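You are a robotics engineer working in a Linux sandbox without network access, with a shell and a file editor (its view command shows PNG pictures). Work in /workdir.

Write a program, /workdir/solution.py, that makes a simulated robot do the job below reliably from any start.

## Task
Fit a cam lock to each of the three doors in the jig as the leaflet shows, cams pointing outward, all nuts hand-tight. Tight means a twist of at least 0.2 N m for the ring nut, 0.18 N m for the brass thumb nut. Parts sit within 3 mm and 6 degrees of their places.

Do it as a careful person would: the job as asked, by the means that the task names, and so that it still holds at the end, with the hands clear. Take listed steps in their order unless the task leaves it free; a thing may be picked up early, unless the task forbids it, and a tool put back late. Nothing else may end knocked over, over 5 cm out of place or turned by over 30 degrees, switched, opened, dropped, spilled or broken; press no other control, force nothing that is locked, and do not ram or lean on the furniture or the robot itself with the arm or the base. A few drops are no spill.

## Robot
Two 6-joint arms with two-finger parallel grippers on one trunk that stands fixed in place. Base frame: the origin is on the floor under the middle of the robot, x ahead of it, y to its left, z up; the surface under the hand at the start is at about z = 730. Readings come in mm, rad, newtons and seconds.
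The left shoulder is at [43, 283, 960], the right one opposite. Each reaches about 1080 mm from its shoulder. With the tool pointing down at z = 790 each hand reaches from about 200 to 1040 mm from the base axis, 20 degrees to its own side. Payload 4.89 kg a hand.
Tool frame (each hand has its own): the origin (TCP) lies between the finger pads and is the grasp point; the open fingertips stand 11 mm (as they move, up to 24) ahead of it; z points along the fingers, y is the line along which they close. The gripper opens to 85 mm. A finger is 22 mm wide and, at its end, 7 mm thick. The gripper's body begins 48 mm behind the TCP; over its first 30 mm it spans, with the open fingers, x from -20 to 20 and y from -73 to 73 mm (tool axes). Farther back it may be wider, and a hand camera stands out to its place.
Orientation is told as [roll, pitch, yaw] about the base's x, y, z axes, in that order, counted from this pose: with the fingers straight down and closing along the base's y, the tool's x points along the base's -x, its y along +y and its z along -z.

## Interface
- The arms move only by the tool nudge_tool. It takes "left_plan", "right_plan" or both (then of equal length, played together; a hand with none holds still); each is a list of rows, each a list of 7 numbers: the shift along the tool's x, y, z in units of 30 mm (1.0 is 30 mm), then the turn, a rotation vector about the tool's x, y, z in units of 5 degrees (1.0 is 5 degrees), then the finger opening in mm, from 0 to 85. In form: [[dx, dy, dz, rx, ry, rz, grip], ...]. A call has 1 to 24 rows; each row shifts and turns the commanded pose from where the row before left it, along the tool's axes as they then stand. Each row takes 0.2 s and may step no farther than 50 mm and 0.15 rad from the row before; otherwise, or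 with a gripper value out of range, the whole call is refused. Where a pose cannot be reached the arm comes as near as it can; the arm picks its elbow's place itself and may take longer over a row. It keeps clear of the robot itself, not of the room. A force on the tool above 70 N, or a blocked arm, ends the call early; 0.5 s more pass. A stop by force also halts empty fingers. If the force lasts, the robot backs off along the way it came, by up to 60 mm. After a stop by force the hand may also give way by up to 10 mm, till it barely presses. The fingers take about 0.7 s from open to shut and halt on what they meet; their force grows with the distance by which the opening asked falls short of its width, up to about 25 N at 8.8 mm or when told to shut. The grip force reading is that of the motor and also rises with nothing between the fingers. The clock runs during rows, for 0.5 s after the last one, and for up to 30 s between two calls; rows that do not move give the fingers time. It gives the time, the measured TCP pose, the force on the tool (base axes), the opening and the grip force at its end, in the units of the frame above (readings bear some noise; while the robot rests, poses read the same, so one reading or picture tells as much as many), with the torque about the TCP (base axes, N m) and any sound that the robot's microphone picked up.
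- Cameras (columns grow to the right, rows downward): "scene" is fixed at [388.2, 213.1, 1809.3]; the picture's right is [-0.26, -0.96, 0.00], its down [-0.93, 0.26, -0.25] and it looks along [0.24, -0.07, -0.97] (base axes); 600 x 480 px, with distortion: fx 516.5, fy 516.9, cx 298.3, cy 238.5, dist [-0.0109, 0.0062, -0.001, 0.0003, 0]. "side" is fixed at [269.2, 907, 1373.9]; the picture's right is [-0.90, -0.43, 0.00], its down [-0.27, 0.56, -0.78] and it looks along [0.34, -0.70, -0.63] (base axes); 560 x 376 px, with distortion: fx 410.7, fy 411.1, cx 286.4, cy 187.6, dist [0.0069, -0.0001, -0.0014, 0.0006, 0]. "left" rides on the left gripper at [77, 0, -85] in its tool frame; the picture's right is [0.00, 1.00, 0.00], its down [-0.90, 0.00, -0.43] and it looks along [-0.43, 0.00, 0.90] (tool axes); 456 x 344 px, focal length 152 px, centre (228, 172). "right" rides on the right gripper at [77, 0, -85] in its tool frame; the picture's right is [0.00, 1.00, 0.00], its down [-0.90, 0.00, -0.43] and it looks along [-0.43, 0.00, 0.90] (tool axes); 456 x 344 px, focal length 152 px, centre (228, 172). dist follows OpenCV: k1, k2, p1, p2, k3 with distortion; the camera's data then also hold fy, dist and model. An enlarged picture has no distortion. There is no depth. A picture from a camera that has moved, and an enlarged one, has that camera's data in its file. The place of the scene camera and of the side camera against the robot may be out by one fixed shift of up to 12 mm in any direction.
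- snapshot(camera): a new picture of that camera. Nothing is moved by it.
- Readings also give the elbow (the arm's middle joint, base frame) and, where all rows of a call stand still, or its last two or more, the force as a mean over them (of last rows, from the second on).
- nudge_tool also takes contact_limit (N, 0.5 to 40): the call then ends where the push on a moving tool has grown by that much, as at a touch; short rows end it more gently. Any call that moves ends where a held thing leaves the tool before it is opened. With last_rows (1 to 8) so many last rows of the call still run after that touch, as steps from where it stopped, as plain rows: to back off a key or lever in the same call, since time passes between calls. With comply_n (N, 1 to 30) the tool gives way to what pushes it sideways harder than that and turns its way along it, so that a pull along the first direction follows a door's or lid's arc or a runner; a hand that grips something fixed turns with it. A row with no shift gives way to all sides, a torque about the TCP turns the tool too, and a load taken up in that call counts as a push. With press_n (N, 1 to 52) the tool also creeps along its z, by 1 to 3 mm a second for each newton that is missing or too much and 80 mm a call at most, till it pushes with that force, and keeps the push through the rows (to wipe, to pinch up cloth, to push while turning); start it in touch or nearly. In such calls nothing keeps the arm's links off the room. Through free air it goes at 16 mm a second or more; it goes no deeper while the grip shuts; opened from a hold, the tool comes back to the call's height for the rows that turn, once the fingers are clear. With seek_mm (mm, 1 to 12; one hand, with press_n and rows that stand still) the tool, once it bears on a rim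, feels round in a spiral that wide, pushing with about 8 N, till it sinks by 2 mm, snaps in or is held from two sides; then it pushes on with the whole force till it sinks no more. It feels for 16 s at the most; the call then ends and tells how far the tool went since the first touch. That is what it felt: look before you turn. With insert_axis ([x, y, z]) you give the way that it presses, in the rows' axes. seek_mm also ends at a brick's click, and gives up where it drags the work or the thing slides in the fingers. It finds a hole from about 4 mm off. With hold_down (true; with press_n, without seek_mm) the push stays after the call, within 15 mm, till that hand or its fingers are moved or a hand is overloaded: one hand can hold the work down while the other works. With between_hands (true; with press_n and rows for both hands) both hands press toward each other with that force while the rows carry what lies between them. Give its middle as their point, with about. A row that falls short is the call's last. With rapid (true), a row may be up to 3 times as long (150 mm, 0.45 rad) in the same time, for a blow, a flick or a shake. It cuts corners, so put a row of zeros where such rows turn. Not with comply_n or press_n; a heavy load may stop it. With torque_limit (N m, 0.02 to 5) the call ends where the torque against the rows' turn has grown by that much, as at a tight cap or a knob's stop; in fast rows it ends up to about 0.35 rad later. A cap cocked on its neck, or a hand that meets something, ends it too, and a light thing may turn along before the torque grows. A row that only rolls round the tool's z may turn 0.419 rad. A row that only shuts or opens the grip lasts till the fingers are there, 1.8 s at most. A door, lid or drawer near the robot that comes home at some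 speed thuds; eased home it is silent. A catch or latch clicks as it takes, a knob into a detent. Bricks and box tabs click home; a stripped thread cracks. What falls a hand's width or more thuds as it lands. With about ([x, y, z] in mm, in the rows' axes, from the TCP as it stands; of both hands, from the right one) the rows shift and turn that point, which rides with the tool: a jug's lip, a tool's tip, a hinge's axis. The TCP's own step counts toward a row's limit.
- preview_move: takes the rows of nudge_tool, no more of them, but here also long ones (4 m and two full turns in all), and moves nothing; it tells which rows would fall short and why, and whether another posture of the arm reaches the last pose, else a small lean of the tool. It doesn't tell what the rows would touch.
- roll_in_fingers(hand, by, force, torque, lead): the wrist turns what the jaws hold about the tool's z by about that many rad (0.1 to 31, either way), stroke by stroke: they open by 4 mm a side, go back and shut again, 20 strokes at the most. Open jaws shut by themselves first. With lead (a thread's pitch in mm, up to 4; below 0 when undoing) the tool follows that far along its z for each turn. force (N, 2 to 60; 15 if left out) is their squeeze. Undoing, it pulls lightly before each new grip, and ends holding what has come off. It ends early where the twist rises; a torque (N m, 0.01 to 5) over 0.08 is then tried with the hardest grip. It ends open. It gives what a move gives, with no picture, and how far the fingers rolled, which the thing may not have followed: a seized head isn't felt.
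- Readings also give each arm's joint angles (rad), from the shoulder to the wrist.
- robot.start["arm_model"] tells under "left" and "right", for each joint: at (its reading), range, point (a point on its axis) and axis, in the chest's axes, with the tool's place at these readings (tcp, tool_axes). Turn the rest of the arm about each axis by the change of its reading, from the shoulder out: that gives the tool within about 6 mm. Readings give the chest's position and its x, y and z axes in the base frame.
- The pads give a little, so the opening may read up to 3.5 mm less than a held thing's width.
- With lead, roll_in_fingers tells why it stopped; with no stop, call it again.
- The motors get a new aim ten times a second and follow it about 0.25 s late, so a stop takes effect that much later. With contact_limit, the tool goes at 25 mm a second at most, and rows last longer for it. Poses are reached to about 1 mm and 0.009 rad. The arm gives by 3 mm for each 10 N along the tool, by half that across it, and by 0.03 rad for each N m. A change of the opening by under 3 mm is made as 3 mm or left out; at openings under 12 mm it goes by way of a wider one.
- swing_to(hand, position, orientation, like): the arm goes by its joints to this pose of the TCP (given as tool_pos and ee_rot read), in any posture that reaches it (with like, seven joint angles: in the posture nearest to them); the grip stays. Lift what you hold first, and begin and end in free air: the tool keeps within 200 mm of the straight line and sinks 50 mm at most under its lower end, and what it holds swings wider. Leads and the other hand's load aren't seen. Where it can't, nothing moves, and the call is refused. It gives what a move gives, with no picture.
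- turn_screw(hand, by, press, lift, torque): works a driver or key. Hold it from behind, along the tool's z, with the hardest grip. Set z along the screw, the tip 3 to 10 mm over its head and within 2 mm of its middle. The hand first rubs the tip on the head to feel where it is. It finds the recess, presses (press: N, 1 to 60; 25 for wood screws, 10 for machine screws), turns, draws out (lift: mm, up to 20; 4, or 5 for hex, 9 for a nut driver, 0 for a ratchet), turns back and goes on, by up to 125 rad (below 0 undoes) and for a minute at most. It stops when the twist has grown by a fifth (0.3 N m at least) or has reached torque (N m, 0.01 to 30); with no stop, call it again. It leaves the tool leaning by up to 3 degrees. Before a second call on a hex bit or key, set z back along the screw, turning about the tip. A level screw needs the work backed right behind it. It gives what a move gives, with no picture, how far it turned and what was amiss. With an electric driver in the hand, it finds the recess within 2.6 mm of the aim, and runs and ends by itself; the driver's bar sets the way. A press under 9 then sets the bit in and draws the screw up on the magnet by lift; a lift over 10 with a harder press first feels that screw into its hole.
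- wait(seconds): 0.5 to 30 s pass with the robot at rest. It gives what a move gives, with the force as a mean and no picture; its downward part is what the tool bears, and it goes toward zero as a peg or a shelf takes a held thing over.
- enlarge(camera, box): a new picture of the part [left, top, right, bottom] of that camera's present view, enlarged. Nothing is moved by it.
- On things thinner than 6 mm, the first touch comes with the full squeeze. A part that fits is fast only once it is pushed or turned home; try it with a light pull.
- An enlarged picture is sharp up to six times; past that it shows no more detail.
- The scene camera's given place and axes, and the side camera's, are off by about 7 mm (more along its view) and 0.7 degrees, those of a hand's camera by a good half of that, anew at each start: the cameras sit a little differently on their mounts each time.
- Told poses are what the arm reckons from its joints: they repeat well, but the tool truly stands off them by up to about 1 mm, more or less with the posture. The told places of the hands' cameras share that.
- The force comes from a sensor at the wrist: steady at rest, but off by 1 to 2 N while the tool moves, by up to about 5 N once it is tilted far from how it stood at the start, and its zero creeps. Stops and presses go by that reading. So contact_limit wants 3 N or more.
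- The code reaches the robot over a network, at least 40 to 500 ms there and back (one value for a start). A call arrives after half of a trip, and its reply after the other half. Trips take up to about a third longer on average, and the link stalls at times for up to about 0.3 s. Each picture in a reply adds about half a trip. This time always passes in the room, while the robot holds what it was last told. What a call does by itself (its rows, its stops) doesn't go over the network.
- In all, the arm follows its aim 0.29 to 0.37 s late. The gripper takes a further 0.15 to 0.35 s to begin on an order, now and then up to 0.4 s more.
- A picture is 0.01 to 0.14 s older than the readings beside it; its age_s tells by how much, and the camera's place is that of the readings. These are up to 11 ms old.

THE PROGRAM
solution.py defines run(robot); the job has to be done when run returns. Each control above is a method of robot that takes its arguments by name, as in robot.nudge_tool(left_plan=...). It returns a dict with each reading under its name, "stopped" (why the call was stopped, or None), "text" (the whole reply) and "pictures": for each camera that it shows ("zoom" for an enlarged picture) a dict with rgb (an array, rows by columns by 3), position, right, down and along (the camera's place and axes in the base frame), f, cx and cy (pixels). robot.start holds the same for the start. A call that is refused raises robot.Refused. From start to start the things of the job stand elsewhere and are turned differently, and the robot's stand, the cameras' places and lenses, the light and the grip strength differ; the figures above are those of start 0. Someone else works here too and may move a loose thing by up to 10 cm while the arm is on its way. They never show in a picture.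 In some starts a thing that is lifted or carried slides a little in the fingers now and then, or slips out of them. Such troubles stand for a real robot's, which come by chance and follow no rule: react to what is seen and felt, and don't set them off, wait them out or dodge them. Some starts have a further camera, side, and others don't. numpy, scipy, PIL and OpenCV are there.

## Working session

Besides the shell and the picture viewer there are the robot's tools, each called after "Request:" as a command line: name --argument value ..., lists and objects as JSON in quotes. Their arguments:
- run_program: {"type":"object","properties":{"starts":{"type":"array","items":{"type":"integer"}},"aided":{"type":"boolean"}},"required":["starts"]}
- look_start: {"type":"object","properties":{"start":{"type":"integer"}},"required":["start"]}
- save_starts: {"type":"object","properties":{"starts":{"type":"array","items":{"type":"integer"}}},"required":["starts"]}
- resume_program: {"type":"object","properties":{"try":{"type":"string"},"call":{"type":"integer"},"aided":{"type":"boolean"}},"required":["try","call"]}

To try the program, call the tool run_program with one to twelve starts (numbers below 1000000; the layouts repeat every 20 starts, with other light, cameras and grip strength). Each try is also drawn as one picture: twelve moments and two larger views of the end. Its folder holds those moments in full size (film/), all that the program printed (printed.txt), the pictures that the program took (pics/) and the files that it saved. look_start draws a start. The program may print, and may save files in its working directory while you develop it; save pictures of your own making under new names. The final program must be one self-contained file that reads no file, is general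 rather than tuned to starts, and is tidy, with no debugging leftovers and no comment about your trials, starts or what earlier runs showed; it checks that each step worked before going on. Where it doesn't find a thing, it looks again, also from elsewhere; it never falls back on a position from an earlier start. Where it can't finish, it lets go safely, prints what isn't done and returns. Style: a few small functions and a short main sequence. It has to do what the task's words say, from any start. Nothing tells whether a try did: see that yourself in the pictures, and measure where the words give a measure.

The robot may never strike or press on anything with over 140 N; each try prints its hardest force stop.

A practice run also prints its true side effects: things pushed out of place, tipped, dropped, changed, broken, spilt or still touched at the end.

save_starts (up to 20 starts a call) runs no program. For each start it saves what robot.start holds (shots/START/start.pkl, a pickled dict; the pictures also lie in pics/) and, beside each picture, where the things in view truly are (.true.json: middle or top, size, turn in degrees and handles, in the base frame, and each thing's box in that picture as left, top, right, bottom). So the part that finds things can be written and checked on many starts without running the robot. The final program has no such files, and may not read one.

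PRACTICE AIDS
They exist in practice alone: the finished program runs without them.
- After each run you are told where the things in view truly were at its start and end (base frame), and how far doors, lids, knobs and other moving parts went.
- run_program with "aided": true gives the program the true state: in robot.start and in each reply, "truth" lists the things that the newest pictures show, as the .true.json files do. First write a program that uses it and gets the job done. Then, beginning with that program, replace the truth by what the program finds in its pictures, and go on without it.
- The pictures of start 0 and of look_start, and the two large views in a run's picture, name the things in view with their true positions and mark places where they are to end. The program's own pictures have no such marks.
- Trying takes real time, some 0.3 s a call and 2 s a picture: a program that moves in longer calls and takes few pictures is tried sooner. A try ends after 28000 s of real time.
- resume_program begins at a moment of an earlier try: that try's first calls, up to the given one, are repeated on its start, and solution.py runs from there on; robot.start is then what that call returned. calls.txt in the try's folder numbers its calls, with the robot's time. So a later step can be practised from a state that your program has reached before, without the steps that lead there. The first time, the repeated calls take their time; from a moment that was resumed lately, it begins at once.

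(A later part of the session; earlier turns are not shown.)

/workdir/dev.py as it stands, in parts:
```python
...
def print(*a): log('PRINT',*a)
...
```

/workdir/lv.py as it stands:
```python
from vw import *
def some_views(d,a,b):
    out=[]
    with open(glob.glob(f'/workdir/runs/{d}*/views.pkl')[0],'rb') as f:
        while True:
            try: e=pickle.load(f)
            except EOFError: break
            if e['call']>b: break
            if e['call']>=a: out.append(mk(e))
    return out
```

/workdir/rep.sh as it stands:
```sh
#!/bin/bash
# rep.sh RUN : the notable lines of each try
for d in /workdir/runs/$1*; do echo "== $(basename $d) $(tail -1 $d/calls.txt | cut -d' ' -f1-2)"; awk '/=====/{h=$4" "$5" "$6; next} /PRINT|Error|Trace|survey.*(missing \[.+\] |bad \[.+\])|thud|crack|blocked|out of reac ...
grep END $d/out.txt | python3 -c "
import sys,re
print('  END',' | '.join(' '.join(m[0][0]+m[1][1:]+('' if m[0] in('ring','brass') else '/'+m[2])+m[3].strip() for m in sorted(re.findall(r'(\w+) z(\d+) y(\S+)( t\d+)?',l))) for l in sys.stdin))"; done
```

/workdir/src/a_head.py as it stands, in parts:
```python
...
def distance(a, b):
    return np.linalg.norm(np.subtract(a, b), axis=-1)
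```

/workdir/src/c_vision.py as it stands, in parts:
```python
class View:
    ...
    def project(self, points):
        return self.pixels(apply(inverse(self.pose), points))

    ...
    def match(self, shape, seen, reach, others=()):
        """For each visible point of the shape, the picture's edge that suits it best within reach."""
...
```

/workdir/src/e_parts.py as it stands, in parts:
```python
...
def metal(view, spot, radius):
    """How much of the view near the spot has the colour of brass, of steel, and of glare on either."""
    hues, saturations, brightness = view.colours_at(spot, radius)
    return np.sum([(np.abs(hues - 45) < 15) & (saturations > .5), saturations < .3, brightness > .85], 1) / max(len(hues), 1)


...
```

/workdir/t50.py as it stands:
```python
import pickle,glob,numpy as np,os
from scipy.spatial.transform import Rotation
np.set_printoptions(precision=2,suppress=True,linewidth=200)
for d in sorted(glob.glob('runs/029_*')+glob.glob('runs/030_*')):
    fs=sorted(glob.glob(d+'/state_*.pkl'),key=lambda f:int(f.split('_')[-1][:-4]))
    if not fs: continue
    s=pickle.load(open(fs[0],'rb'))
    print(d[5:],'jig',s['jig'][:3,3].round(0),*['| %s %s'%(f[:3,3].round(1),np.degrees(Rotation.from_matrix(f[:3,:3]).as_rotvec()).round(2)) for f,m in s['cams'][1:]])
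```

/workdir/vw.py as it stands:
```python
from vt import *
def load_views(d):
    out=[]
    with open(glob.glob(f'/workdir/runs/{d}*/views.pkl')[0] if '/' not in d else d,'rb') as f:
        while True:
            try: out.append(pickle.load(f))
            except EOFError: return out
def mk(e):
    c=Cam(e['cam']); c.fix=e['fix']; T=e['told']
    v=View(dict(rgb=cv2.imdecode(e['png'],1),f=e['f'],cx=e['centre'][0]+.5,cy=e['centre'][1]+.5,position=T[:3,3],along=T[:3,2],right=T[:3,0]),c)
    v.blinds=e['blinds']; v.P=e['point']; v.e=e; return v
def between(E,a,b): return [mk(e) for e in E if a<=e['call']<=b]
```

Request:
run_program --starts '[140,141,143,156,157,158,159,162,164,165,167,168]' --aided true

```text
start 140: the program ran to its end; ended at 1995 s after 922 calls; force stops 0; side effects: none; picture: runs/031_start140/film.png
truly, at the start (base frame, mm): door jig middle [613.0, 162.0, 742.0], turned 9.0 degrees; lock barrel middle [698.0, 67.0, 738.0], turned -79.0 degrees; red pigeonhole door middle [638.0, 521.0, 752.0], turned -103.0 degrees; lock cam middle [696.0, -18.0, 749.0], turned -90.0 degrees; lock barrel middle [760.0, 2.0, 760.0], turned 132.0 degrees; yellow pigeonhole door middle [618.0, 436.0, 752.0], turned -103.0 degrees; lock cam middle [696.0, -80.0, 749.0], turned -90.0 degrees; lock barrel middle [780.0, -84.0, 760.0], turned 34.0 degrees; blue pigeonhole door middle [657.0, 607.0, 752.0], turned -103.0 degrees; lock cam middle [696.0, -142.0, 749.0], turned -90.0 degrees; ring nut middle [568.0, -92.0, 742.0], turned -70.0 degrees; brass thumb nut middle [572.0, -18.0, 744.0], turned -90.0 degrees; ring nut middle [627.0, -80.0, 742.0], turned -90.0 degrees; brass thumb nut middle [564.0, 30.0, 738.0], turned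 11.0 degrees; ring nut middle [627.0, -142.0, 742.0], turned -90.0 degrees; brass thumb nut middle [572.0, -142.0, 744.0], turned -90.0 degrees
truly, at the end (base frame, mm): door jig middle [613.0, 162.0, 742.0], turned 9.0 degrees; lock barrel middle [619.0, 126.0, 768.0], turned -172.0 degrees; red pigeonhole door middle [514.0, 146.0, 756.0], turned 8.0 degrees; lock cam middle [720.0, 128.0, 775.0], turned 9.0 degrees; lock barrel middle [717.0, 142.0, 768.0], turned -172.0 degrees; yellow pigeonhole door middle [613.0, 162.0, 756.0], turned 8.0 degrees; lock cam middle [621.0, 112.0, 775.0], turned 9.0 degrees; lock barrel middle [520.0, 110.0, 768.0], turned -173.0 degrees; blue pigeonhole door middle [712.0, 178.0, 756.0], turned 8.0 degrees; lock cam middle [522.0, 97.0, 775.0], turned 7.0 degrees; ring nut middle [717.0, 142.0, 765.0], turned 8.0 degrees; brass thumb nut middle [619.0, 126.0, 785.0], turned -31.0 degrees; ring nut middle [619.0, 126.0, 765.0], turned -70.0 degrees; brass thumb nut middle [717.0, 142.0, 785.0], turned 131.0 degrees; ring nut middle [520.0, 110.0, 765.0], turned -10.0 degrees; brass thumb nut middle [520.0, 110.0, 785.0], turned -33.0 degrees

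start 141: the program ran to its end; ended at 1768 s after 930 calls; force stops 0; side effects: none; picture: runs/031_start141/film.png
truly, at the start (base frame, mm): door jig middle [629.0, 195.0, 742.0], turned -178.0 degrees; lock barrel middle [757.0, -68.0, 760.0], turned -90.0 degrees; red pigeonhole door middle [646.0, 497.0, 752.0], turned -94.0 degrees; lock cam middle [696.0, -68.0, 749.0], turned -90.0 degrees; lock barrel middle [745.0, -122.0, 760.0], turned 95.0 degrees; yellow pigeonhole door middle [641.0, 409.0, 752.0], turned -94.0 degrees; lock cam middle [696.0, -130.0, 749.0], turned -90.0 degrees; lock barrel middle [817.0, -250.0, 739.0], turned -132.0 degrees; blue pigeonhole door middle [652.0, 585.0, 752.0], turned -94.0 degrees; lock cam middle [696.0, -192.0, 749.0], turned -90.0 degrees; ring nut middle [647.0, -24.0, 740.0], turned 6.0 degrees; brass thumb nut middle [704.0, -21.0, 738.0], turned -32.0 degrees; ring nut middle [627.0, -130.0, 742.0], turned -90.0 degrees; brass thumb nut middle [563.0, -154.0, 744.0], turned 88.0 degrees; ring nut middle [617.0, -234.0, 741.0], turned -58.0 degrees; brass thumb nut middle [534.0, -204.0, 740.0], turned 79.0 degrees
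truly, at the end (base frame, mm): door jig middle [629.0, 195.0, 742.0], turned -178.0 degrees; lock barrel middle [728.0, 233.0, 768.0], turned 2.0 degrees; red pigeonhole door middle [729.0, 198.0, 756.0], turned -179.0 degrees; lock cam middle [727.0, 247.0, 775.0], turned -178.0 degrees; lock barrel middle [628.0, 231.0, 768.0], turned -178.0 degrees; yellow pigeonhole door middle [629.0, 195.0, 756.0], turned -179.0 degrees; lock cam middle [627.0, 245.0, 775.0], turned -178.0 degrees; lock barrel middle [529.0, 228.0, 768.0], turned -179.0 degrees; blue pigeonhole door middle [529.0, 193.0, 756.0], turned -179.0 degrees; lock cam middle [529.0, 242.0, 775.0], turned -179.0 degrees; ring nut middle [628.0, 231.0, 765.0], turned 133.0 degrees; brass thumb nut middle [628.0, 231.0, 785.0], turned 94.0 degrees; ring nut middle [728.0, 233.0, 765.0], turned 15.0 degrees; brass thumb nut middle [728.0, 233.0, 785.0], turned 168.0 degrees; ring nut middle [529.0, 228.0, 765.0], turned 59.0 degrees; brass thumb nut middle [529.0, 228.0, 785.0], turned 101.0 degrees

start 143: the program ran to its end; ended at 1817 s after 1035 calls; force stops 0; side effects: none; picture: runs/031_start143/film.png
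truly, at the start (base frame, mm): door jig middle [667.0, 160.0, 742.0], turned -90.0 degrees; lock barrel middle [745.0, -66.0, 760.0], turned -89.0 degrees; red pigeonhole door middle [653.0, 494.0, 752.0], turned -98.0 degrees; lock cam middle [684.0, -67.0, 749.0], turned -89.0 degrees; lock barrel middle [662.0, -1.0, 751.0], turned 85.0 degrees; yellow pigeonhole door middle [640.0, 407.0, 752.0], turned -98.0 degrees; lock cam middle [685.0, -129.0, 749.0], turned -89.0 degrees; lock barrel middle [574.0, -266.0, 739.0], turned -176.0 degrees; blue pigeonhole door middle [665.0, 581.0, 752.0], turned -98.0 degrees; lock cam middle [687.0, -191.0, 749.0], turned -89.0 degrees; ring nut middle [615.0, -69.0, 742.0], turned -89.0 degrees; brass thumb nut middle [560.0, -70.0, 744.0], turned -89.0 degrees; ring nut middle [616.0, -131.0, 742.0], turned -89.0 degrees; brass thumb nut middle [561.0, -132.0, 744.0], turned -89.0 degrees; ring nut middle [767.0, -232.0, 740.0], turned -80.0 degrees; brass thumb nut middle [705.0, -237.0, 738.0], turned 120.0 degrees
truly, at the end (base frame, mm): door jig middle [667.0, 160.0, 742.0], turned -90.0 degrees; lock barrel middle [630.0, 260.0, 768.0], turned -91.0 degrees; red pigeonhole door middle [666.0, 260.0, 756.0], turned -91.0 degrees; lock cam middle [616.0, 260.0, 775.0], turned -92.0 degrees; lock barrel middle [630.0, 161.0, 768.0], turned 89.0 degrees; yellow pigeonhole door middle [666.0, 160.0, 756.0], turned -91.0 degrees; lock cam middle [617.0, 161.0, 775.0], turned -90.0 degrees; lock barrel middle [631.0, 60.0, 768.0], turned 89.0 degrees; blue pigeonhole door middle [667.0, 60.0, 756.0], turned -91.0 degrees; lock cam middle [617.0, 61.0, 775.0], turned -92.0 degrees; ring nut middle [630.0, 260.0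, 765.0], turned 10.0 degrees; brass thumb nut middle [630.0, 260.0, 785.0], turned -12.0 degrees; ring nut middle [630.0, 161.0, 765.0], turned -3.0 degrees; brass thumb nut middle [630.0, 161.0, 785.0], turned -40.0 degrees; ring nut middle [631.0, 60.0, 765.0], turned 40.0 degrees; brass thumb nut middle [631.0, 60.0, 785.0], turned -95.0 degrees

start 156: the program ran to its end; ended at 1692 s after 911 calls; force stops 0; side effects: none; picture: runs/031_start156/film.png
truly, at the start (base frame, mm): door jig middle [561.0, 149.0, 742.0], turned -150.0 degrees; lock barrel middle [707.0, -68.0, 760.0], turned -90.0 degrees; red pigeonhole door middle [583.0, 484.0, 752.0], turned -96.0 degrees; lock cam middle [646.0, -68.0, 749.0], turned -90.0 degrees; lock barrel middle [615.0, 6.0, 739.0], turned -9.0 degrees; yellow pigeonhole door middle [574.0, 396.0, 752.0], turned -96.0 degrees; lock cam middle [646.0, -130.0, 749.0], turned -90.0 degrees; lock barrel middle [482.0, -266.0, 739.0], turned 172.0 degrees; blue pigeonhole door middle [592.0, 571.0, 752.0], turned -96.0 degrees; lock cam middle [646.0, -192.0, 749.0], turned -90.0 degrees; ring nut middle [577.0, -68.0, 742.0], turned -90.0 degrees; brass thumb nut middle [517.0, -57.0, 744.0], turned -156.0 degrees; ring nut middle [577.0, -130.0, 742.0], turned -90.0 degrees; brass thumb nut middle [522.0, -130.0, 744.0], turned -90.0 degrees; ring nut middle [547.0, -183.0, 742.0], turned 24.0 degrees; brass thumb nut middle [741.0, -213.0, 738.0], turned -36.0 degrees
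truly, at the end (base frame, mm): door jig middle [561.0, 149.0, 742.0], turned -150.0 degrees; lock barrel middle [630.0, 231.0, 768.0], turned 30.0 degrees; red pigeonhole door middle [647.0, 200.0, 756.0], turned -151.0 degrees; lock cam middle [623.0, 244.0, 775.0], turned -150.0 degrees; lock barrel middle [543.0, 180.0, 768.0], turned -152.0 degrees; yellow pigeonhole door middle [561.0, 149.0, 756.0], turned -151.0 degrees; lock cam middle [537.0, 192.0, 775.0], turned -152.0 degrees; lock barrel middle [457.0, 130.0, 768.0], turned 28.0 degrees; blue pigeonhole door middle [475.0, 99.0, 756.0], turned -151.0 degrees; lock cam middle [451.0, 142.0, 775.0], turned -152.0 degrees; ring nut middle [630.0, 231.0, 765.0], turned 11.0 degrees; brass thumb nut middle [630.0, 231.0, 785.0], turned -75.0 degrees; ring nut middle [543.0, 180.0, 765.0], turned -4.0 degrees; brass thumb nut middle [543.0, 180.0, 785.0], turned -26.0 degrees; ring nut middle [457.0, 130.0, 765.0], turned 115.0 degrees; brass thumb nut middle [457.0, 130.0, 785.0], turned 47.0 degrees

start 157: the program ran to its end; ended at 1952 s after 1061 calls; force stops 0; side effects: none; picture: runs/031_start157/film.png
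truly, at the start (base frame, mm): door jig middle [610.0, 166.0, 742.0], turned -2.0 degrees; lock barrel middle [722.0, 55.0, 738.0], turned 76.0 degrees; red pigeonhole door middle [638.0, 549.0, 752.0], turned -93.0 degrees; lock cam middle [696.0, -18.0, 749.0], turned -90.0 degrees; lock barrel middle [757.0, -80.0, 760.0], turned -90.0 degrees; yellow pigeonhole door middle [634.0, 461.0, 752.0], turned -93.0 degrees; lock cam middle [696.0, -80.0, 749.0], turned -90.0 degrees; lock barrel middle [766.0, -220.0, 739.0], turned 7.0 degrees; blue pigeonhole door middle [643.0, 637.0, 752.0], turned -93.0 degrees; lock cam middle [696.0, -142.0, 749.0], turned -90.0 degrees; ring nut middle [554.0, 52.0, 734.0], turned -178.0 degrees; brass thumb nut middle [556.0, -60.0, 744.0], turned -160.0 degrees; ring nut middle [627.0, -80.0, 742.0], turned -90.0 degrees; brass thumb nut middle [578.0, -111.0, 744.0], turned -69.0 degrees; ring nut middle [774.0, -33.0, 742.0], turned 110.0 degrees; brass thumb nut middle [548.0, -171.0, 744.0], turned -3.0 degrees
truly, at the end (base frame, mm): door jig middle [610.0, 166.0, 742.0], turned -2.0 degrees; lock barrel middle [509.0, 134.0, 768.0], turned -3.0 degrees; red pigeonhole door middle [510.0, 170.0, 756.0], turned -3.0 degrees; lock cam middle [709.0, 114.0, 775.0], turned -2.0 degrees; lock barrel middle [709.0, 128.0, 768.0], turned -2.0 degrees; yellow pigeonhole door middle [610.0, 166.0, 756.0], turned -2.0 degrees; lock cam middle [608.0, 117.0, 775.0], turned -2.0 degrees; lock barrel middle [609.0, 131.0, 768.0], turned -2.0 degrees; blue pigeonhole door middle [710.0, 164.0, 756.0], turned -2.0 degrees; lock cam middle [508.0, 120.0, 775.0], turned -3.0 degrees; ring nut middle [709.0, 128.0, 765.0], turned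 -64.0 degrees; brass thumb nut middle [709.0, 128.0, 785.0], turned -95.0 degrees; ring nut middle [609.0, 131.0, 765.0], turned -64.0 degrees; brass thumb nut middle [609.0, 131.0, 785.0], turned -2.0 degrees; ring nut middle [509.0, 134.0, 765.0], turned 175.0 degrees; brass thumb nut middle [509.0, 134.0, 785.0], turned 59.0 degrees

start 158: the program ran to its end; ended at 2557 s after 1126 calls; force stops 0; side effects: none; picture: runs/031_start158/film.png
truly, at the start (base frame, mm): door jig middle [633.0, 163.0, 742.0], turned -9.0 degrees; lock barrel middle [757.0, -118.0, 760.0], turned -90.0 degrees; red pigeonhole door middle [667.0, 437.0, 752.0], turned -73.0 degrees; lock cam middle [696.0, -118.0, 749.0], turned -90.0 degrees; lock barrel middle [757.0, -180.0, 760.0], turned -90.0 degrees; yellow pigeonhole door middle [692.0, 353.0, 752.0], turned -73.0 degrees; lock cam middle [696.0, -180.0, 749.0], turned -90.0 degrees; lock barrel middle [823.0, -280.0, 738.0], turned 164.0 degrees; blue pigeonhole door middle [641.0, 521.0, 752.0], turned -73.0 degrees; lock cam middle [696.0, -242.0, 749.0], turned -90.0 degrees; ring nut middle [631.0, -60.0, 734.0], turned -27.0 degrees; brass thumb nut middle [689.0, -42.0, 736.0], turned 177.0 degrees; ring nut middle [627.0, -180.0, 742.0], turned -90.0 degrees; brass thumb nut middle [567.0, -166.0, 744.0], turned -171.0 degrees; ring nut middle [704.0, -286.0, 740.0], turned 177.0 degrees; brass thumb nut middle [617.0, -262.0, 744.0], turned -64.0 degrees
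truly, at the end (base frame, mm): door jig middle [633.0, 163.0, 742.0], turned -9.0 degrees; lock barrel middle [627.0, 128.0, 768.0], turned -10.0 degrees; red pigeonhole door middle [535.0, 179.0, 756.0], turned -10.0 degrees; lock cam middle [724.0, 97.0, 775.0], turned -9.0 degrees; lock barrel middle [726.0, 111.0, 768.0], turned -9.0 degrees; yellow pigeonhole door middle [633.0, 163.0, 756.0], turned -10.0 degrees; lock cam middle [527.0, 129.0, 775.0], turned -9.0 degrees; lock barrel middle [529.0, 143.0, 768.0], turned -10.0 degrees; blue pigeonhole door middle [732.0, 147.0, 756.0], turned -10.0 degrees; lock cam middle [625.0, 114.0, 775.0], turned -10.0 degrees; ring nut middle [726.0, 111.0, 765.0], turned -57.0 degrees; brass thumb nut middle [726.0, 111.0, 785.0], turned -114.0 degrees; ring nut middle [627.0, 128.0, 765.0], turned -14.0 degrees; brass thumb nut middle [529.0, 143.0, 785.0], turned -58.0 degrees; ring nut middle [529.0, 143.0, 765.0], turned -116.0 degrees; brass thumb nut middle [627.0, 128.0, 785.0], turned 40.0 degrees

start 159: the program ran to its end; ended at 2200 s after 1016 calls; force stops 0; side effects: none; picture: runs/031_start159/film.png
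truly, at the start (base frame, mm): door jig middle [717.0, 160.0, 742.0], turned -90.0 degrees; lock barrel middle [811.0, -73.0, 760.0], turned -89.0 degrees; red pigeonhole door middle [701.0, 479.0, 752.0], turned -87.0 degrees; lock cam middle [750.0, -74.0, 749.0], turned -89.0 degrees; lock barrel middle [725.0, -6.0, 748.0], turned -61.0 degrees; yellow pigeonhole door middle [706.0, 391.0, 752.0], turned -87.0 degrees; lock cam middle [751.0, -136.0, 749.0], turned -89.0 degrees; lock barrel middle [774.0, -269.0, 738.0], turned 106.0 degrees; blue pigeonhole door middle [696.0, 567.0, 752.0], turned -87.0 degrees; lock cam middle [752.0, -198.0, 749.0], turned -89.0 degrees; ring nut middle [681.0, -75.0, 742.0], turned -89.0 degrees; brass thumb nut middle [610.0, -58.0, 744.0], turned 104.0 degrees; ring nut middle [682.0, -137.0, 742.0], turned -89.0 degrees; brass thumb nut middle [627.0, -138.0, 744.0], turned -89.0 degrees; ring nut middle [804.0, -194.0, 742.0], turned 178.0 degrees; brass thumb nut middle [651.0, -194.0, 744.0], turned -115.0 degrees
truly, at the end (base frame, mm): door jig middle [717.0, 160.0, 742.0], turned -90.0 degrees; lock barrel middle [681.0, 160.0, 768.0], turned -91.0 degrees; red pigeonhole door middle [716.0, 260.0, 756.0], turned -91.0 degrees; lock cam middle [667.0, 261.0, 775.0], turned -92.0 degrees; lock barrel middle [680.0, 261.0, 768.0], turned -92.0 degrees; yellow pigeonhole door middle [716.0, 160.0, 756.0], turned -91.0 degrees; lock cam middle [667.0, 62.0, 775.0], turned -93.0 degrees; lock barrel middle [681.0, 61.0, 768.0], turned 87.0 degrees; blue pigeonhole door middle [717.0, 60.0, 756.0], turned -91.0 degrees; lock cam middle [667.0, 161.0, 775.0], turned -92.0 degrees; ring nut middle [680.0, 261.0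, 765.0], turned -48.0 degrees; brass thumb nut middle [681.0, 261.0, 785.0], turned -166.0 degrees; ring nut middle [681.0, 160.0, 765.0], turned -4.0 degrees; brass thumb nut middle [681.0, 160.0, 785.0], turned -23.0 degrees; ring nut middle [681.0, 61.0, 765.0], turned -142.0 degrees; brass thumb nut middle [681.0, 61.0, 785.0], turned -1.0 degrees

start 162: the program ran to its end; ended at 1803 s after 1023 calls; force stops 0; side effects: none; picture: runs/031_start162/film.png
truly, at the start (base frame, mm): door jig middle [667.0, 210.0, 742.0], turned -90.0 degrees; lock barrel middle [759.0, -35.0, 760.0], turned -141.0 degrees; red pigeonhole door middle [668.0, 541.0, 752.0], turned -78.0 degrees; lock cam middle [696.0, -18.0, 749.0], turned -90.0 degrees; lock barrel middle [757.0, -80.0, 760.0], turned -90.0 degrees; yellow pigeonhole door middle [687.0, 455.0, 752.0], turned -78.0 degrees; lock cam middle [696.0, -80.0, 749.0], turned -90.0 degrees; lock barrel middle [601.0, -221.0, 739.0], turned -6.0 degrees; blue pigeonhole door middle [649.0, 627.0, 752.0], turned -78.0 degrees; lock cam middle [696.0, -142.0, 749.0], turned -90.0 degrees; ring nut middle [722.0, 24.0, 741.0], turned 94.0 degrees; brass thumb nut middle [630.0, 5.0, 744.0], turned -52.0 degrees; ring nut middle [599.0, -126.0, 742.0], turned 47.0 degrees; brass thumb nut middle [572.0, -80.0, 744.0], turned -90.0 degrees; ring nut middle [779.0, -184.0, 740.0], turned -103.0 degrees; brass thumb nut middle [536.0, -172.0, 740.0], turned -153.0 degrees
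truly, at the end (base frame, mm): door jig middle [667.0, 210.0, 742.0], turned -90.0 degrees; lock barrel middle [632.0, 310.0, 768.0], turned -91.0 degrees; red pigeonhole door middle [667.0, 310.0, 756.0], turned -91.0 degrees; lock cam middle [618.0, 311.0, 775.0], turned -91.0 degrees; lock barrel middle [632.0, 210.0, 768.0], turned -92.0 degrees; yellow pigeonhole door middle [667.0, 210.0, 756.0], turned -91.0 degrees; lock cam middle [618.0, 211.0, 775.0], turned -92.0 degrees; lock barrel middle [632.0, 110.0, 768.0], turned -91.0 degrees; blue pigeonhole door middle [667.0, 110.0, 756.0], turned -91.0 degrees; lock cam middle [618.0, 111.0, 775.0], turned -91.0 degrees; ring nut middle [632.0, 110.0, 765.0], turned 103.0 degrees; brass thumb nut middle [632.0, 310.0, 785.0], turned 28.0 degrees; ring nut middle [632.0, 310.0, 765.0], turned -168.0 degrees; brass thumb nut middle [632.0, 211.0, 785.0], turned -24.0 degrees; ring nut middle [632.0, 210.0, 765.0], turned 54.0 degrees; brass thumb nut middle [632.0, 110.0, 785.0], turned -138.0 degrees

start 164: the program ran to its end; ended at 1992 s after 1121 calls; force stops 0; side effects: none; picture: runs/031_start164/film.png
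truly, at the start (base frame, mm): door jig middle [667.0, 210.0, 742.0], turned -90.0 degrees; lock barrel middle [757.0, -18.0, 760.0], turned -90.0 degrees; red pigeonhole door middle [641.0, 547.0, 752.0], turned -103.0 degrees; lock cam middle [696.0, -18.0, 749.0], turned -90.0 degrees; lock barrel middle [757.0, -80.0, 760.0], turned -90.0 degrees; yellow pigeonhole door middle [621.0, 461.0, 752.0], turned -103.0 degrees; lock cam middle [696.0, -80.0, 749.0], turned -90.0 degrees; lock barrel middle [821.0, -163.0, 739.0], turned -87.0 degrees; blue pigeonhole door middle [660.0, 633.0, 752.0], turned -103.0 degrees; lock cam middle [696.0, -142.0, 749.0], turned -90.0 degrees; ring nut middle [555.0, 63.0, 734.0], turned -109.0 degrees; brass thumb nut middle [611.0, -13.0, 744.0], turned 177.0 degrees; ring nut middle [609.0, -91.0, 742.0], turned -88.0 degrees; brass thumb nut middle [563.0, -68.0, 744.0], turned 14.0 degrees; ring nut middle [588.0, -187.0, 740.0], turned 105.0 degrees; brass thumb nut middle [572.0, -142.0, 744.0], turned -90.0 degrees
truly, at the end (base frame, mm): door jig middle [667.0, 210.0, 742.0], turned -90.0 degrees; lock barrel middle [631.0, 311.0, 768.0], turned -92.0 degrees; red pigeonhole door middle [667.0, 310.0, 756.0], turned -91.0 degrees; lock cam middle [617.0, 312.0, 775.0], turned -92.0 degrees; lock barrel middle [631.0, 210.0, 768.0], turned -90.0 degrees; yellow pigeonhole door middle [667.0, 210.0, 756.0], turned -91.0 degrees; lock cam middle [617.0, 210.0, 775.0], turned -90.0 degrees; lock barrel middle [630.0, 110.0, 768.0], turned -91.0 degrees; blue pigeonhole door middle [666.0, 110.0, 756.0], turned -91.0 degrees; lock cam middle [617.0, 111.0, 775.0], turned -91.0 degrees; ring nut middle [631.0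, 311.0, 765.0], turned -50.0 degrees; brass thumb nut middle [631.0, 311.0, 785.0], turned -108.0 degrees; ring nut middle [631.0, 210.0, 765.0], turned -2.0 degrees; brass thumb nut middle [631.0, 210.0, 785.0], turned 103.0 degrees; ring nut middle [630.0, 110.0, 765.0], turned -123.0 degrees; brass thumb nut middle [630.0, 110.0, 785.0], turned 42.0 degrees

start 165: the program ran to its end; ended at 1822 s after 921 calls; force stops 0; side effects: none; picture: runs/031_start165/film.png
truly, at the start (base frame, mm): door jig middle [631.0, 169.0, 742.0], turned 1.0 degrees; lock barrel middle [727.0, 46.0, 752.0], turned 162.0 degrees; red pigeonhole door middle [633.0, 540.0, 752.0], turned -96.0 degrees; lock cam middle [692.0, -31.0, 749.0], turned -93.0 degrees; lock barrel middle [755.0, -82.0, 760.0], turned 48.0 degrees; yellow pigeonhole door middle [625.0, 452.0, 752.0], turned -96.0 degrees; lock cam middle [689.0, -93.0, 749.0], turned -93.0 degrees; lock barrel middle [763.0, -167.0, 760.0], turned -175.0 degrees; blue pigeonhole door middle [642.0, 628.0, 752.0], turned -96.0 degrees; lock cam middle [686.0, -155.0, 749.0], turned -93.0 degrees; ring nut middle [623.0, -27.0, 742.0], turned -93.0 degrees; brass thumb nut middle [669.0, 37.0, 736.0], turned -147.0 degrees; ring nut middle [586.0, 34.0, 734.0], turned 62.0 degrees; brass thumb nut middle [630.0, -111.0, 744.0], turned -103.0 degrees; ring nut middle [536.0, -184.0, 741.0], turned -106.0 degrees; brass thumb nut middle [536.0, -132.0, 744.0], turned -62.0 degrees
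truly, at the end (base frame, mm): door jig middle [631.0, 169.0, 742.0], turned 1.0 degrees; lock barrel middle [732.0, 135.0, 768.0], turned 0.0 degrees; red pigeonhole door middle [531.0, 167.0, 756.0], turned 0.0 degrees; lock cam middle [732.0, 121.0, 775.0], turned 0.0 degrees; lock barrel middle [631.0, 133.0, 768.0], turned 180.0 degrees; yellow pigeonhole door middle [631.0, 169.0, 756.0], turned 0.0 degrees; lock cam middle [631.0, 119.0, 775.0], turned 0.0 degrees; lock barrel middle [532.0, 131.0, 768.0], turned 180.0 degrees; blue pigeonhole door middle [731.0, 171.0, 756.0], turned 0.0 degrees; lock cam middle [531.0, 117.0, 775.0], turned -1.0 degrees; ring nut middle [631.0, 133.0, 765.0], turned -61.0 degrees; brass thumb nut middle [732.0, 135.0, 785.0], turned -39.0 degrees; ring nut middle [732.0, 135.0, 765.0], turned 176.0 degrees; brass thumb nut middle [532.0, 131.0, 785.0], turned -38.0 degrees; ring nut middle [532.0, 131.0, 765.0], turned 116.0 degrees; brass thumb nut middle [631.0, 133.0, 785.0], turned -3.0 degrees

start 167: the program ran to its end; ended at 1819 s after 949 calls; force stops 0; side effects: none; picture: runs/031_start167/film.png
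truly, at the start (base frame, mm): door jig middle [717.0, 210.0, 742.0], turned -90.0 degrees; lock barrel middle [617.0, -22.0, 760.0], turned 146.0 degrees; red pigeonhole door middle [672.0, 536.0, 752.0], turned -101.0 degrees; lock cam middle [746.0, -18.0, 749.0], turned -90.0 degrees; lock barrel middle [689.0, 44.0, 748.0], turned -166.0 degrees; yellow pigeonhole door middle [656.0, 450.0, 752.0], turned -101.0 degrees; lock cam middle [746.0, -80.0, 749.0], turned -90.0 degrees; lock barrel middle [867.0, -135.0, 739.0], turned 102.0 degrees; blue pigeonhole door middle [689.0, 623.0, 752.0], turned -101.0 degrees; lock cam middle [746.0, -142.0, 749.0], turned -90.0 degrees; ring nut middle [618.0, 28.0, 739.0], turned 87.0 degrees; brass thumb nut middle [690.0, -127.0, 744.0], turned -66.0 degrees; ring nut middle [613.0, -89.0, 742.0], turned -91.0 degrees; brass thumb nut middle [674.0, -32.0, 744.0], turned 41.0 degrees; ring nut middle [688.0, -175.0, 742.0], turned -171.0 degrees; brass thumb nut middle [586.0, -160.0, 741.0], turned -71.0 degrees
truly, at the end (base frame, mm): door jig middle [717.0, 210.0, 742.0], turned -90.0 degrees; lock barrel middle [682.0, 310.0, 768.0], turned 88.0 degrees; red pigeonhole door middle [717.0, 310.0, 756.0], turned -91.0 degrees; lock cam middle [668.0, 311.0, 775.0], turned -92.0 degrees; lock barrel middle [682.0, 210.0, 768.0], turned -91.0 degrees; yellow pigeonhole door middle [717.0, 210.0, 756.0], turned -91.0 degrees; lock cam middle [668.0, 210.0, 775.0], turned -91.0 degrees; lock barrel middle [682.0, 110.0, 768.0], turned -91.0 degrees; blue pigeonhole door middle [717.0, 110.0, 756.0], turned -91.0 degrees; lock cam middle [668.0, 110.0, 775.0], turned -92.0 degrees; ring nut middle [682.0,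 310.0, 765.0], turned 71.0 degrees; brass thumb nut middle [682.0, 210.0, 785.0], turned 15.0 degrees; ring nut middle [682.0, 210.0, 765.0], turned 11.0 degrees; brass thumb nut middle [682.0, 310.0, 785.0], turned 123.0 degrees; ring nut middle [682.0, 110.0, 765.0], turned 176.0 degrees; brass thumb nut middle [682.0, 110.0, 785.0], turned -45.0 degrees

start 168: the program ran to its end; ended at 1916 s after 1155 calls; force stops 0; side effects: none; picture: runs/031_start168/film.png
truly, at the start (base frame, mm): door jig middle [555.0, 195.0, 742.0], turned -155.0 degrees; lock barrel middle [707.0, -68.0, 760.0], turned -90.0 degrees; red pigeonhole door middle [557.0, 492.0, 752.0], turned -89.0 degrees; lock cam middle [646.0, -68.0, 749.0], turned -90.0 degrees; lock barrel middle [707.0, -130.0, 760.0], turned -90.0 degrees; yellow pigeonhole door middle [558.0, 404.0, 752.0], turned -89.0 degrees; lock cam middle [646.0, -130.0, 749.0], turned -90.0 degrees; lock barrel middle [770.0, -203.0, 739.0], turned -97.0 degrees; blue pigeonhole door middle [557.0, 580.0, 752.0], turned -89.0 degrees; lock cam middle [646.0, -192.0, 749.0], turned -90.0 degrees; ring nut middle [617.0, -24.0, 740.0], turned 10.0 degrees; brass thumb nut middle [706.0, 24.0, 736.0], turned 44.0 degrees; ring nut middle [577.0, -130.0, 742.0], turned -90.0 degrees; brass thumb nut middle [522.0, -130.0, 744.0], turned -90.0 degrees; ring nut middle [595.0, -236.0, 740.0], turned 75.0 degrees; brass thumb nut middle [536.0, -226.0, 744.0], turned 123.0 degrees
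truly, at the end (base frame, mm): door jig middle [555.0, 195.0, 742.0], turned -155.0 degrees; lock barrel middle [631.0, 271.0, 768.0], turned 25.0 degrees; red pigeonhole door middle [645.0, 238.0, 756.0], turned -155.0 degrees; lock cam middle [625.0, 284.0, 775.0], turned -155.0 degrees; lock barrel middle [540.0, 227.0, 768.0], turned 24.0 degrees; yellow pigeonhole door middle [555.0, 195.0, 756.0], turned -156.0 degrees; lock cam middle [535.0, 240.0, 775.0], turned -156.0 degrees; lock barrel middle [450.0, 185.0, 768.0], turned 24.0 degrees; blue pigeonhole door middle [465.0, 152.0, 756.0], turned -156.0 degrees; lock cam middle [445.0, 197.0, 775.0], turned -158.0 degrees; ring nut middle [540.0, 227.0, 765.0], turned 127.0 degrees; brass thumb nut middle [540.0, 227.0, 785.0], turned 117.0 degrees; ring nut middle [631.0, 271.0, 765.0], turned 2.0 degrees; brass thumb nut middle [631.0, 271.0, 785.0], turned -14.0 degrees; ring nut middle [450.0, 185.0, 765.0], turned 170.0 degrees; brass thumb nut middle [450.0, 185.0, 785.0], turned 126.0 degrees
```

```bash
cd /workdir; ./rep.sh 031 150 14; grep -h -E "leant|press of" runs/031_*/out.txt | head -3 | cut -c1-200
```

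```text
== 031_start140 922 1994.9
[thumb nut 0] 919 1993 All three locks are fitted.
  END b68/-2 b85 c75/-2 d56/-1 r65 | b68/-1 b85 c75/0 d56/-1 r65 | b68/-1 b85 c75/0 d56/-1 r65
== 031_start141 930 1767.5
[thumb nut 2] 927 1767 All three locks are fitted.
  END b68/0 b85 c75/0 d56/-1 r65 | b68/0 b85 c75/0 d56/-1 r65 | b68/-1 b85 c75/-1 d56/-1 r65
== 031_start143 1035 1817.3
[lock barrel 0] 72 116 the lock barrel is no longer where it was.
[lock barrel 2] 186 296 the left arm was stopped in row 4 the held thing left the tool.
[thumb nut 2] 914 1609 the thumb nut has slid in the fingers.
[thumb nut 2] 1032 1817 All three locks are fitted.
  END b68/-1 b85 c75/-2 d56/-1 r65 | b68/-1 b85 c75/0 d56/-1 r65 | b68/-1 b85 c75/-2 d56/-1 r65
== 031_start156 911 1691.5
[thumb nut 2] 908 1691 All three locks are fitted.
  END b68/0 b85 c75/0 d56/-1 r65 | b68/-2 b85 c75/-2 d56/-1 r65 | b68/-2 b85 c75/-2 d56/-1 r65
== 031_start157 1061 1951.5
[] 61 96 survey 15 missing [] bad ['lock barrel [ 767.4 -190.9  756. ] t68.1 y1.6 | true d[ -1.4 -29.1 -17. ] y7.0 t98']
[lock barrel 1] 100 174 the lock barrel is not where it was seen.
[lock barrel 0] 238 401 the left arm was stopped in row 3 the held thing left the tool.
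[thumb nut 0] 1058 1951 All three locks are fitted.
  END b68/-1 b85 c75/-1 d56/-1 r65 | b68/0 b85 c75/0 d56/0 r65 | b68/0 b85 c75/0 d56/0 r65
== 031_start158 1126 2557.0
[lock barrel 0] 181 400 the lock barrel has slid in the fingers.
[ring nut 1] 448 980 the left arm was stopped in row 8 the held thing left the tool.
[ring nut 0] 589 1299 the ring nut has slid in the fingers.
[thumb nut 2] 796 1745 the right arm was stopped in row 10 the held thing left the tool.
[thumb nut 2] 834 1814 the thumb nut has slid in the fingers.
[thumb nut 0] 1123 2555 All three locks are fitted.
  END b68/-1 b85 c75/0 d56/-1 r65 | b68/-1 b85 c75/-1 d56/-1 r65 | b68/0 b85 c75/0 d56/-1 r65
== 031_start159 1016 2200.1
[] 64 112 survey 15 missing [] bad ['lock barrel [ 769.5 -263.   747. ] t100.8 y-5.3 | true d[ 4.5 -6.  -9. ] y106.0 t100']
[lock barrel 1] 125 256 the lock barrel is not where it was seen.
[lock barrel 1] 178 340 survey 14 missing [] bad ['lock barrel [ 769.6 -262.9  747. ] t100.8 y-4.1 | true d[ 4.4 -6.1 -9. ] y106.0 t100']
[thumb nut 2] 1013 2199 All three locks are fitted.
  END b68/-2 b85 c75/-2 d56/-1 r65 | b68/-1 b85 c75/-2 d56/-1 r65 | b68/-3 b85 c75/-3 d56/-1 r65
== 031_start162 1023 1802.8
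[ring nut 0] 317 500 the ring nut has slid in the fingers.
[cam 1 None] 673 1156 the cam has slid in the fingers.
[thumb nut 2] 1020 1802 All three locks are fitted.
  END b68/-1 b85 c75/-1 d56/-1 r65 | b68/-2 b85 c75/-2 d56/-1 r65 | b68/-1 b85 c75/-1 d56/-1 r65
== 031_start164 1121 1991.7
[thumb nut 2] 829 1543 the left arm was stopped in row 9 the held thing left the tool.
[thumb nut 2] 863 1598 the thumb nut is not where it was seen.
[thumb nut 2] 901 1660 the thumb nut is not where it was seen.
[thumb nut 2] 997 1765 the thumb nut has slid in the fingers.
[thumb nut 2] 1118 1991 All three locks are fitted.
  END b68/-2 b85 c75/-2 d56/-1 r65 | b68/0 b85 c75/0 d56/-1 r65 | b68/-1 b85 c75/-1 d56/-1 r65
== 031_start165 921 1821.6
[ring nut 0] 457 877 the ring nut has slid in the fingers.
[cam 1 None] 618 1183 the cam is not on its seat.
[thumb nut 0] 918 1821 All three locks are fitted.
  END b68/-1 b85 c75/-2 d56/-1 r65 | b68/-1 b85 c75/-1 d56/-1 r65 | b68/-1 b85 c75/-1 d56/-1 r65
== 031_start167 949 1819.2
[thumb nut 2] 946 1819 All three locks are fitted.
  END b68/-2 b85 c75/-2 d56/-1 r65 | b68/-1 b85 c75/-1 d56/-1 r65 | b68/-1 b85 c75/-2 d56/-1 r65
== 031_start168 1155 1915.7
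[cam 0 None] 601 1035 the left arm was stopped in row 7 the held thing left the tool.
[cam 0 None] 638 1090 the cam is not where it was seen.
[cam 0 None] 729 1202 the left arm was stopped in row 6 the held thing left the tool.
[thumb nut 2] 1152 1915 All three locks are fitted.
  END b68/0 b85 c75/0 d56/0 r65 | b68/-1 b85 c75/-1 d56/-1 r65 | b68/-1 b85 c75/-3 d56/-1 r65
```

```bash
cd /workdir && cat > t61.py <<'E'
import re,glob,sys,numpy as np
np.set_printoptions(precision=2,suppress=True,linewidth=200)
A={};N={};T={}
for d in sorted(glob.glob('runs/%s_*'%sys.argv[1])):
    for l in open(d+'/out.txt'):
        m=re.match(r'(\d+) \d+ locate (lock barrel|door|ring nut|cam|thumb nut) (NONE)?.*\[([\d.]+)\]$',l)
        if m: (N if m[3] else A).setdefault(m[2],[]).append((float(m[4]),d[-3:],int(m[1])))
        m=re.match(r'\d+ \d+ TIGHT (ring|thumb) nut ([\d.]+)',l)
        if m: T.setdefault(m[1],[]).append(float(m[2]))
for k in A: print(k,'low',sorted(A[k])[:4],'median',np.median([a[0] for a in A[k]]),'| rejected',sorted(N.get(k,[]))[::-1][:3])
for k in T: print(k,len(T[k]),min(T[k]),max(T[k]))
E
python3 t61.py 031; sed -i 's/029_\*/031_*/; s/030_\*/zz*/' t50.py; python3 t50.py
```

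```text
lock barrel low [(0.26, '159', 235), (0.31, '143', 231), (0.33, '162', 141), (0.34, '143', 180)] median 0.5 | rejected [(0.19, '159', 133), (0.19, '159', 125), (0.18, '157', 246)]
door low [(0.5, '143', 307), (0.5, '162', 236), (0.51, '159', 329), (0.52, '141', 244)] median 0.62 | rejected []
ring nut low [(0.5, '143', 551), (0.51, '158', 442), (0.57, '140', 480), (0.59, '141', 401)] median 0.7 | rejected [(0.18, '158', 456), (0.16, '165', 467), (0.14, '158', 599)]
thumb nut low [(0.52, '143', 721), (0.52, '143', 903), (0.54, '162', 922), (0.55, '159', 916)] median 0.63 | rejected [(0.29, '164', 949), (0.25, '164', 955), (0.24, '158', 804)]
cam low [(0.37, '162', 703), (0.44, '141', 620), (0.44, '158', 697), (0.45, '162', 727)] median 0.52 | rejected [(0.58, '159', 572), (0.55, '158', 74), (0.3, '168', 737)]
ring 37 0.42 0.53
thumb 36 0.27 0.41
031_start140 jig [613. 163. 750.] | [ 0.3 -1.6  1.1] [ 0.4  0.1 -0.2] | [ -2.7   0.5 -15.9] [0.15 0.12 0.11]
031_start141 jig [629. 195. 750.] | [ 2.2 -2.2  0.6] [-0.29  0.12  0.22] | [-1.7 -2.7  7. ] [0.09 0.2  0.61]
031_start143 jig [667. 160. 749.] | [ 1.3  2.  -4.1] [-0.13 -0.26  0.35] | [ 1.4  0.1 -1.4] [-0.35  0.15  0.28]
031_start156 jig [561. 150. 750.] | [ 1.7 -0.2  0.2] [ 0.41  0.21 -0.42] | [-0.4  0.6 -2.3] [ 0.14  0.02 -0.09]
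031_start157 jig [610. 166. 750.] | [ 2.3 -0.2 -4.7] [-0.04 -0.09  0.12] | [-1.4  3.4  2. ] [0.18 0.09 0.09]
031_start158 jig [633. 163. 750.] | [ 2.  -2.2 -1.4] [-0.15  0.07  0.39] | [1.5 0.7 0.5] [-0.14  0.22 -0.02]
031_start159 jig [717. 160. 750.] | [-5.1  1.  -5.2] [ 0.08  0.   -0.04] | [-1.7 -0.9  3.5] [-0.27 -0.27 -0.51]
031_start162 jig [667. 211. 750.] | [-3.7 -1.4 -3.1] [-0.01 -0.24 -0.13] | [-2.4  0.5 -7.2] [-0.08 -0.47 -0.05]
031_start164 jig [667. 210. 750.] | [-0.4  0.3  3.8] [ 0.07 -0.21 -0.27] | [-1.4  5.7  0.4] [ 0.35 -0.14  0.12]
031_start165 jig [630. 169. 750.] | [-0.   1.3 -2.3] [-0.19  0.06  0.08] | [ 3.7  0.7 -1.4] [ 0.17 -0.52  0.03]
031_start167 jig [717. 210. 750.] | [-0.4 -2.2 -6. ] [-0.16  0.52 -0.24] | [ 2.1  0.7 -2.5] [ 0.   -0.29 -0.28]
031_start168 jig [555. 194. 750.] | [-0.6 -1.7 -5.4] [-0.27  0.28  0.04] | [-0.6 -1.6 -4.7] [-0.22  0.13  0.32]
```

```bash
cd /workdir && awk '$1>=565 && $1<=575' runs/031_start159/out.txt | cut -c1-150; awk '$1>=68 && $1<=76' runs/031_start158/out.txt | cut -c1-150; cat > t62.py <<'E'
from lv import *
np.set_printoptions(precision=2,suppress=True,linewidth=200)
ims=[]
for d,c in (('031_start159',572),('031_start158',74)):
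    V=some_views(d,c-5,c); T=[t for v in V for t in v.e['truth'] if 'cam' in t['name']]
    t=min(T,key=lambda t:distance(t['centre'],V[0].P)); P=np.array(t['centre'])
    print(d,len(V),P,[metal(v,P,10) for v in V],[v.project(P) for v in V]); ims.append(np.hstack([v.rgb for v in V][-3:]))
cv2.imwrite('tmp/a.png',np.vstack([cv2.resize(i,(1368,344)) for i in ims])[...,::-1])
E
OMP_NUM_THREADS=1 python3 t62.py
```

```text
565 1170 DONE ring nut 1 barrel z768 y0 door z756 y-1 ring z765 y87
565 1170 STATE done
565 1170 ===== ring nut 2 None
572 1186 locate ring nut [ 804.  -193.5  742.4] t1.0 y-2.0 | true d[-0.  -0.5 -0.4] y178.0 t0 [0.63]
572 1186 locate cam NONE [0.58]
572 1186 plan right open 38 lean 0 slant 1 roll -21 tip [0. 0. 4.]
68 119 STATE bearings
68 119 ===== lock barrel 2 None
74 159 locate lock barrel [ 757.  -180.1  760.2] t0.2 y89.4 | true d[-0.   0.1 -0.2] y-90.0 t0 [0.47]
74 159 locate cam NONE [0.55]
74 159 plan right open 28 lean 0 slant 0 roll 9 tip [0. 0. 7.]
031_start159 3 [ 752. -198.  749.] [array([0., 0., 0.]), array([0., 1., 0.]), array([0., 0., 0.])] [array([255.07, -45.09]), array([231.25, -11.49]), array([207.99, -44.72])]
031_start158 3 [ 696. -180.  749.] [array([0., 0., 0.]), array([0., 1., 0.]), array([0., 0., 0.])] [array([259.06, -46.75]), array([259.54, -26.47]), array([256.57, -36.73])]
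```

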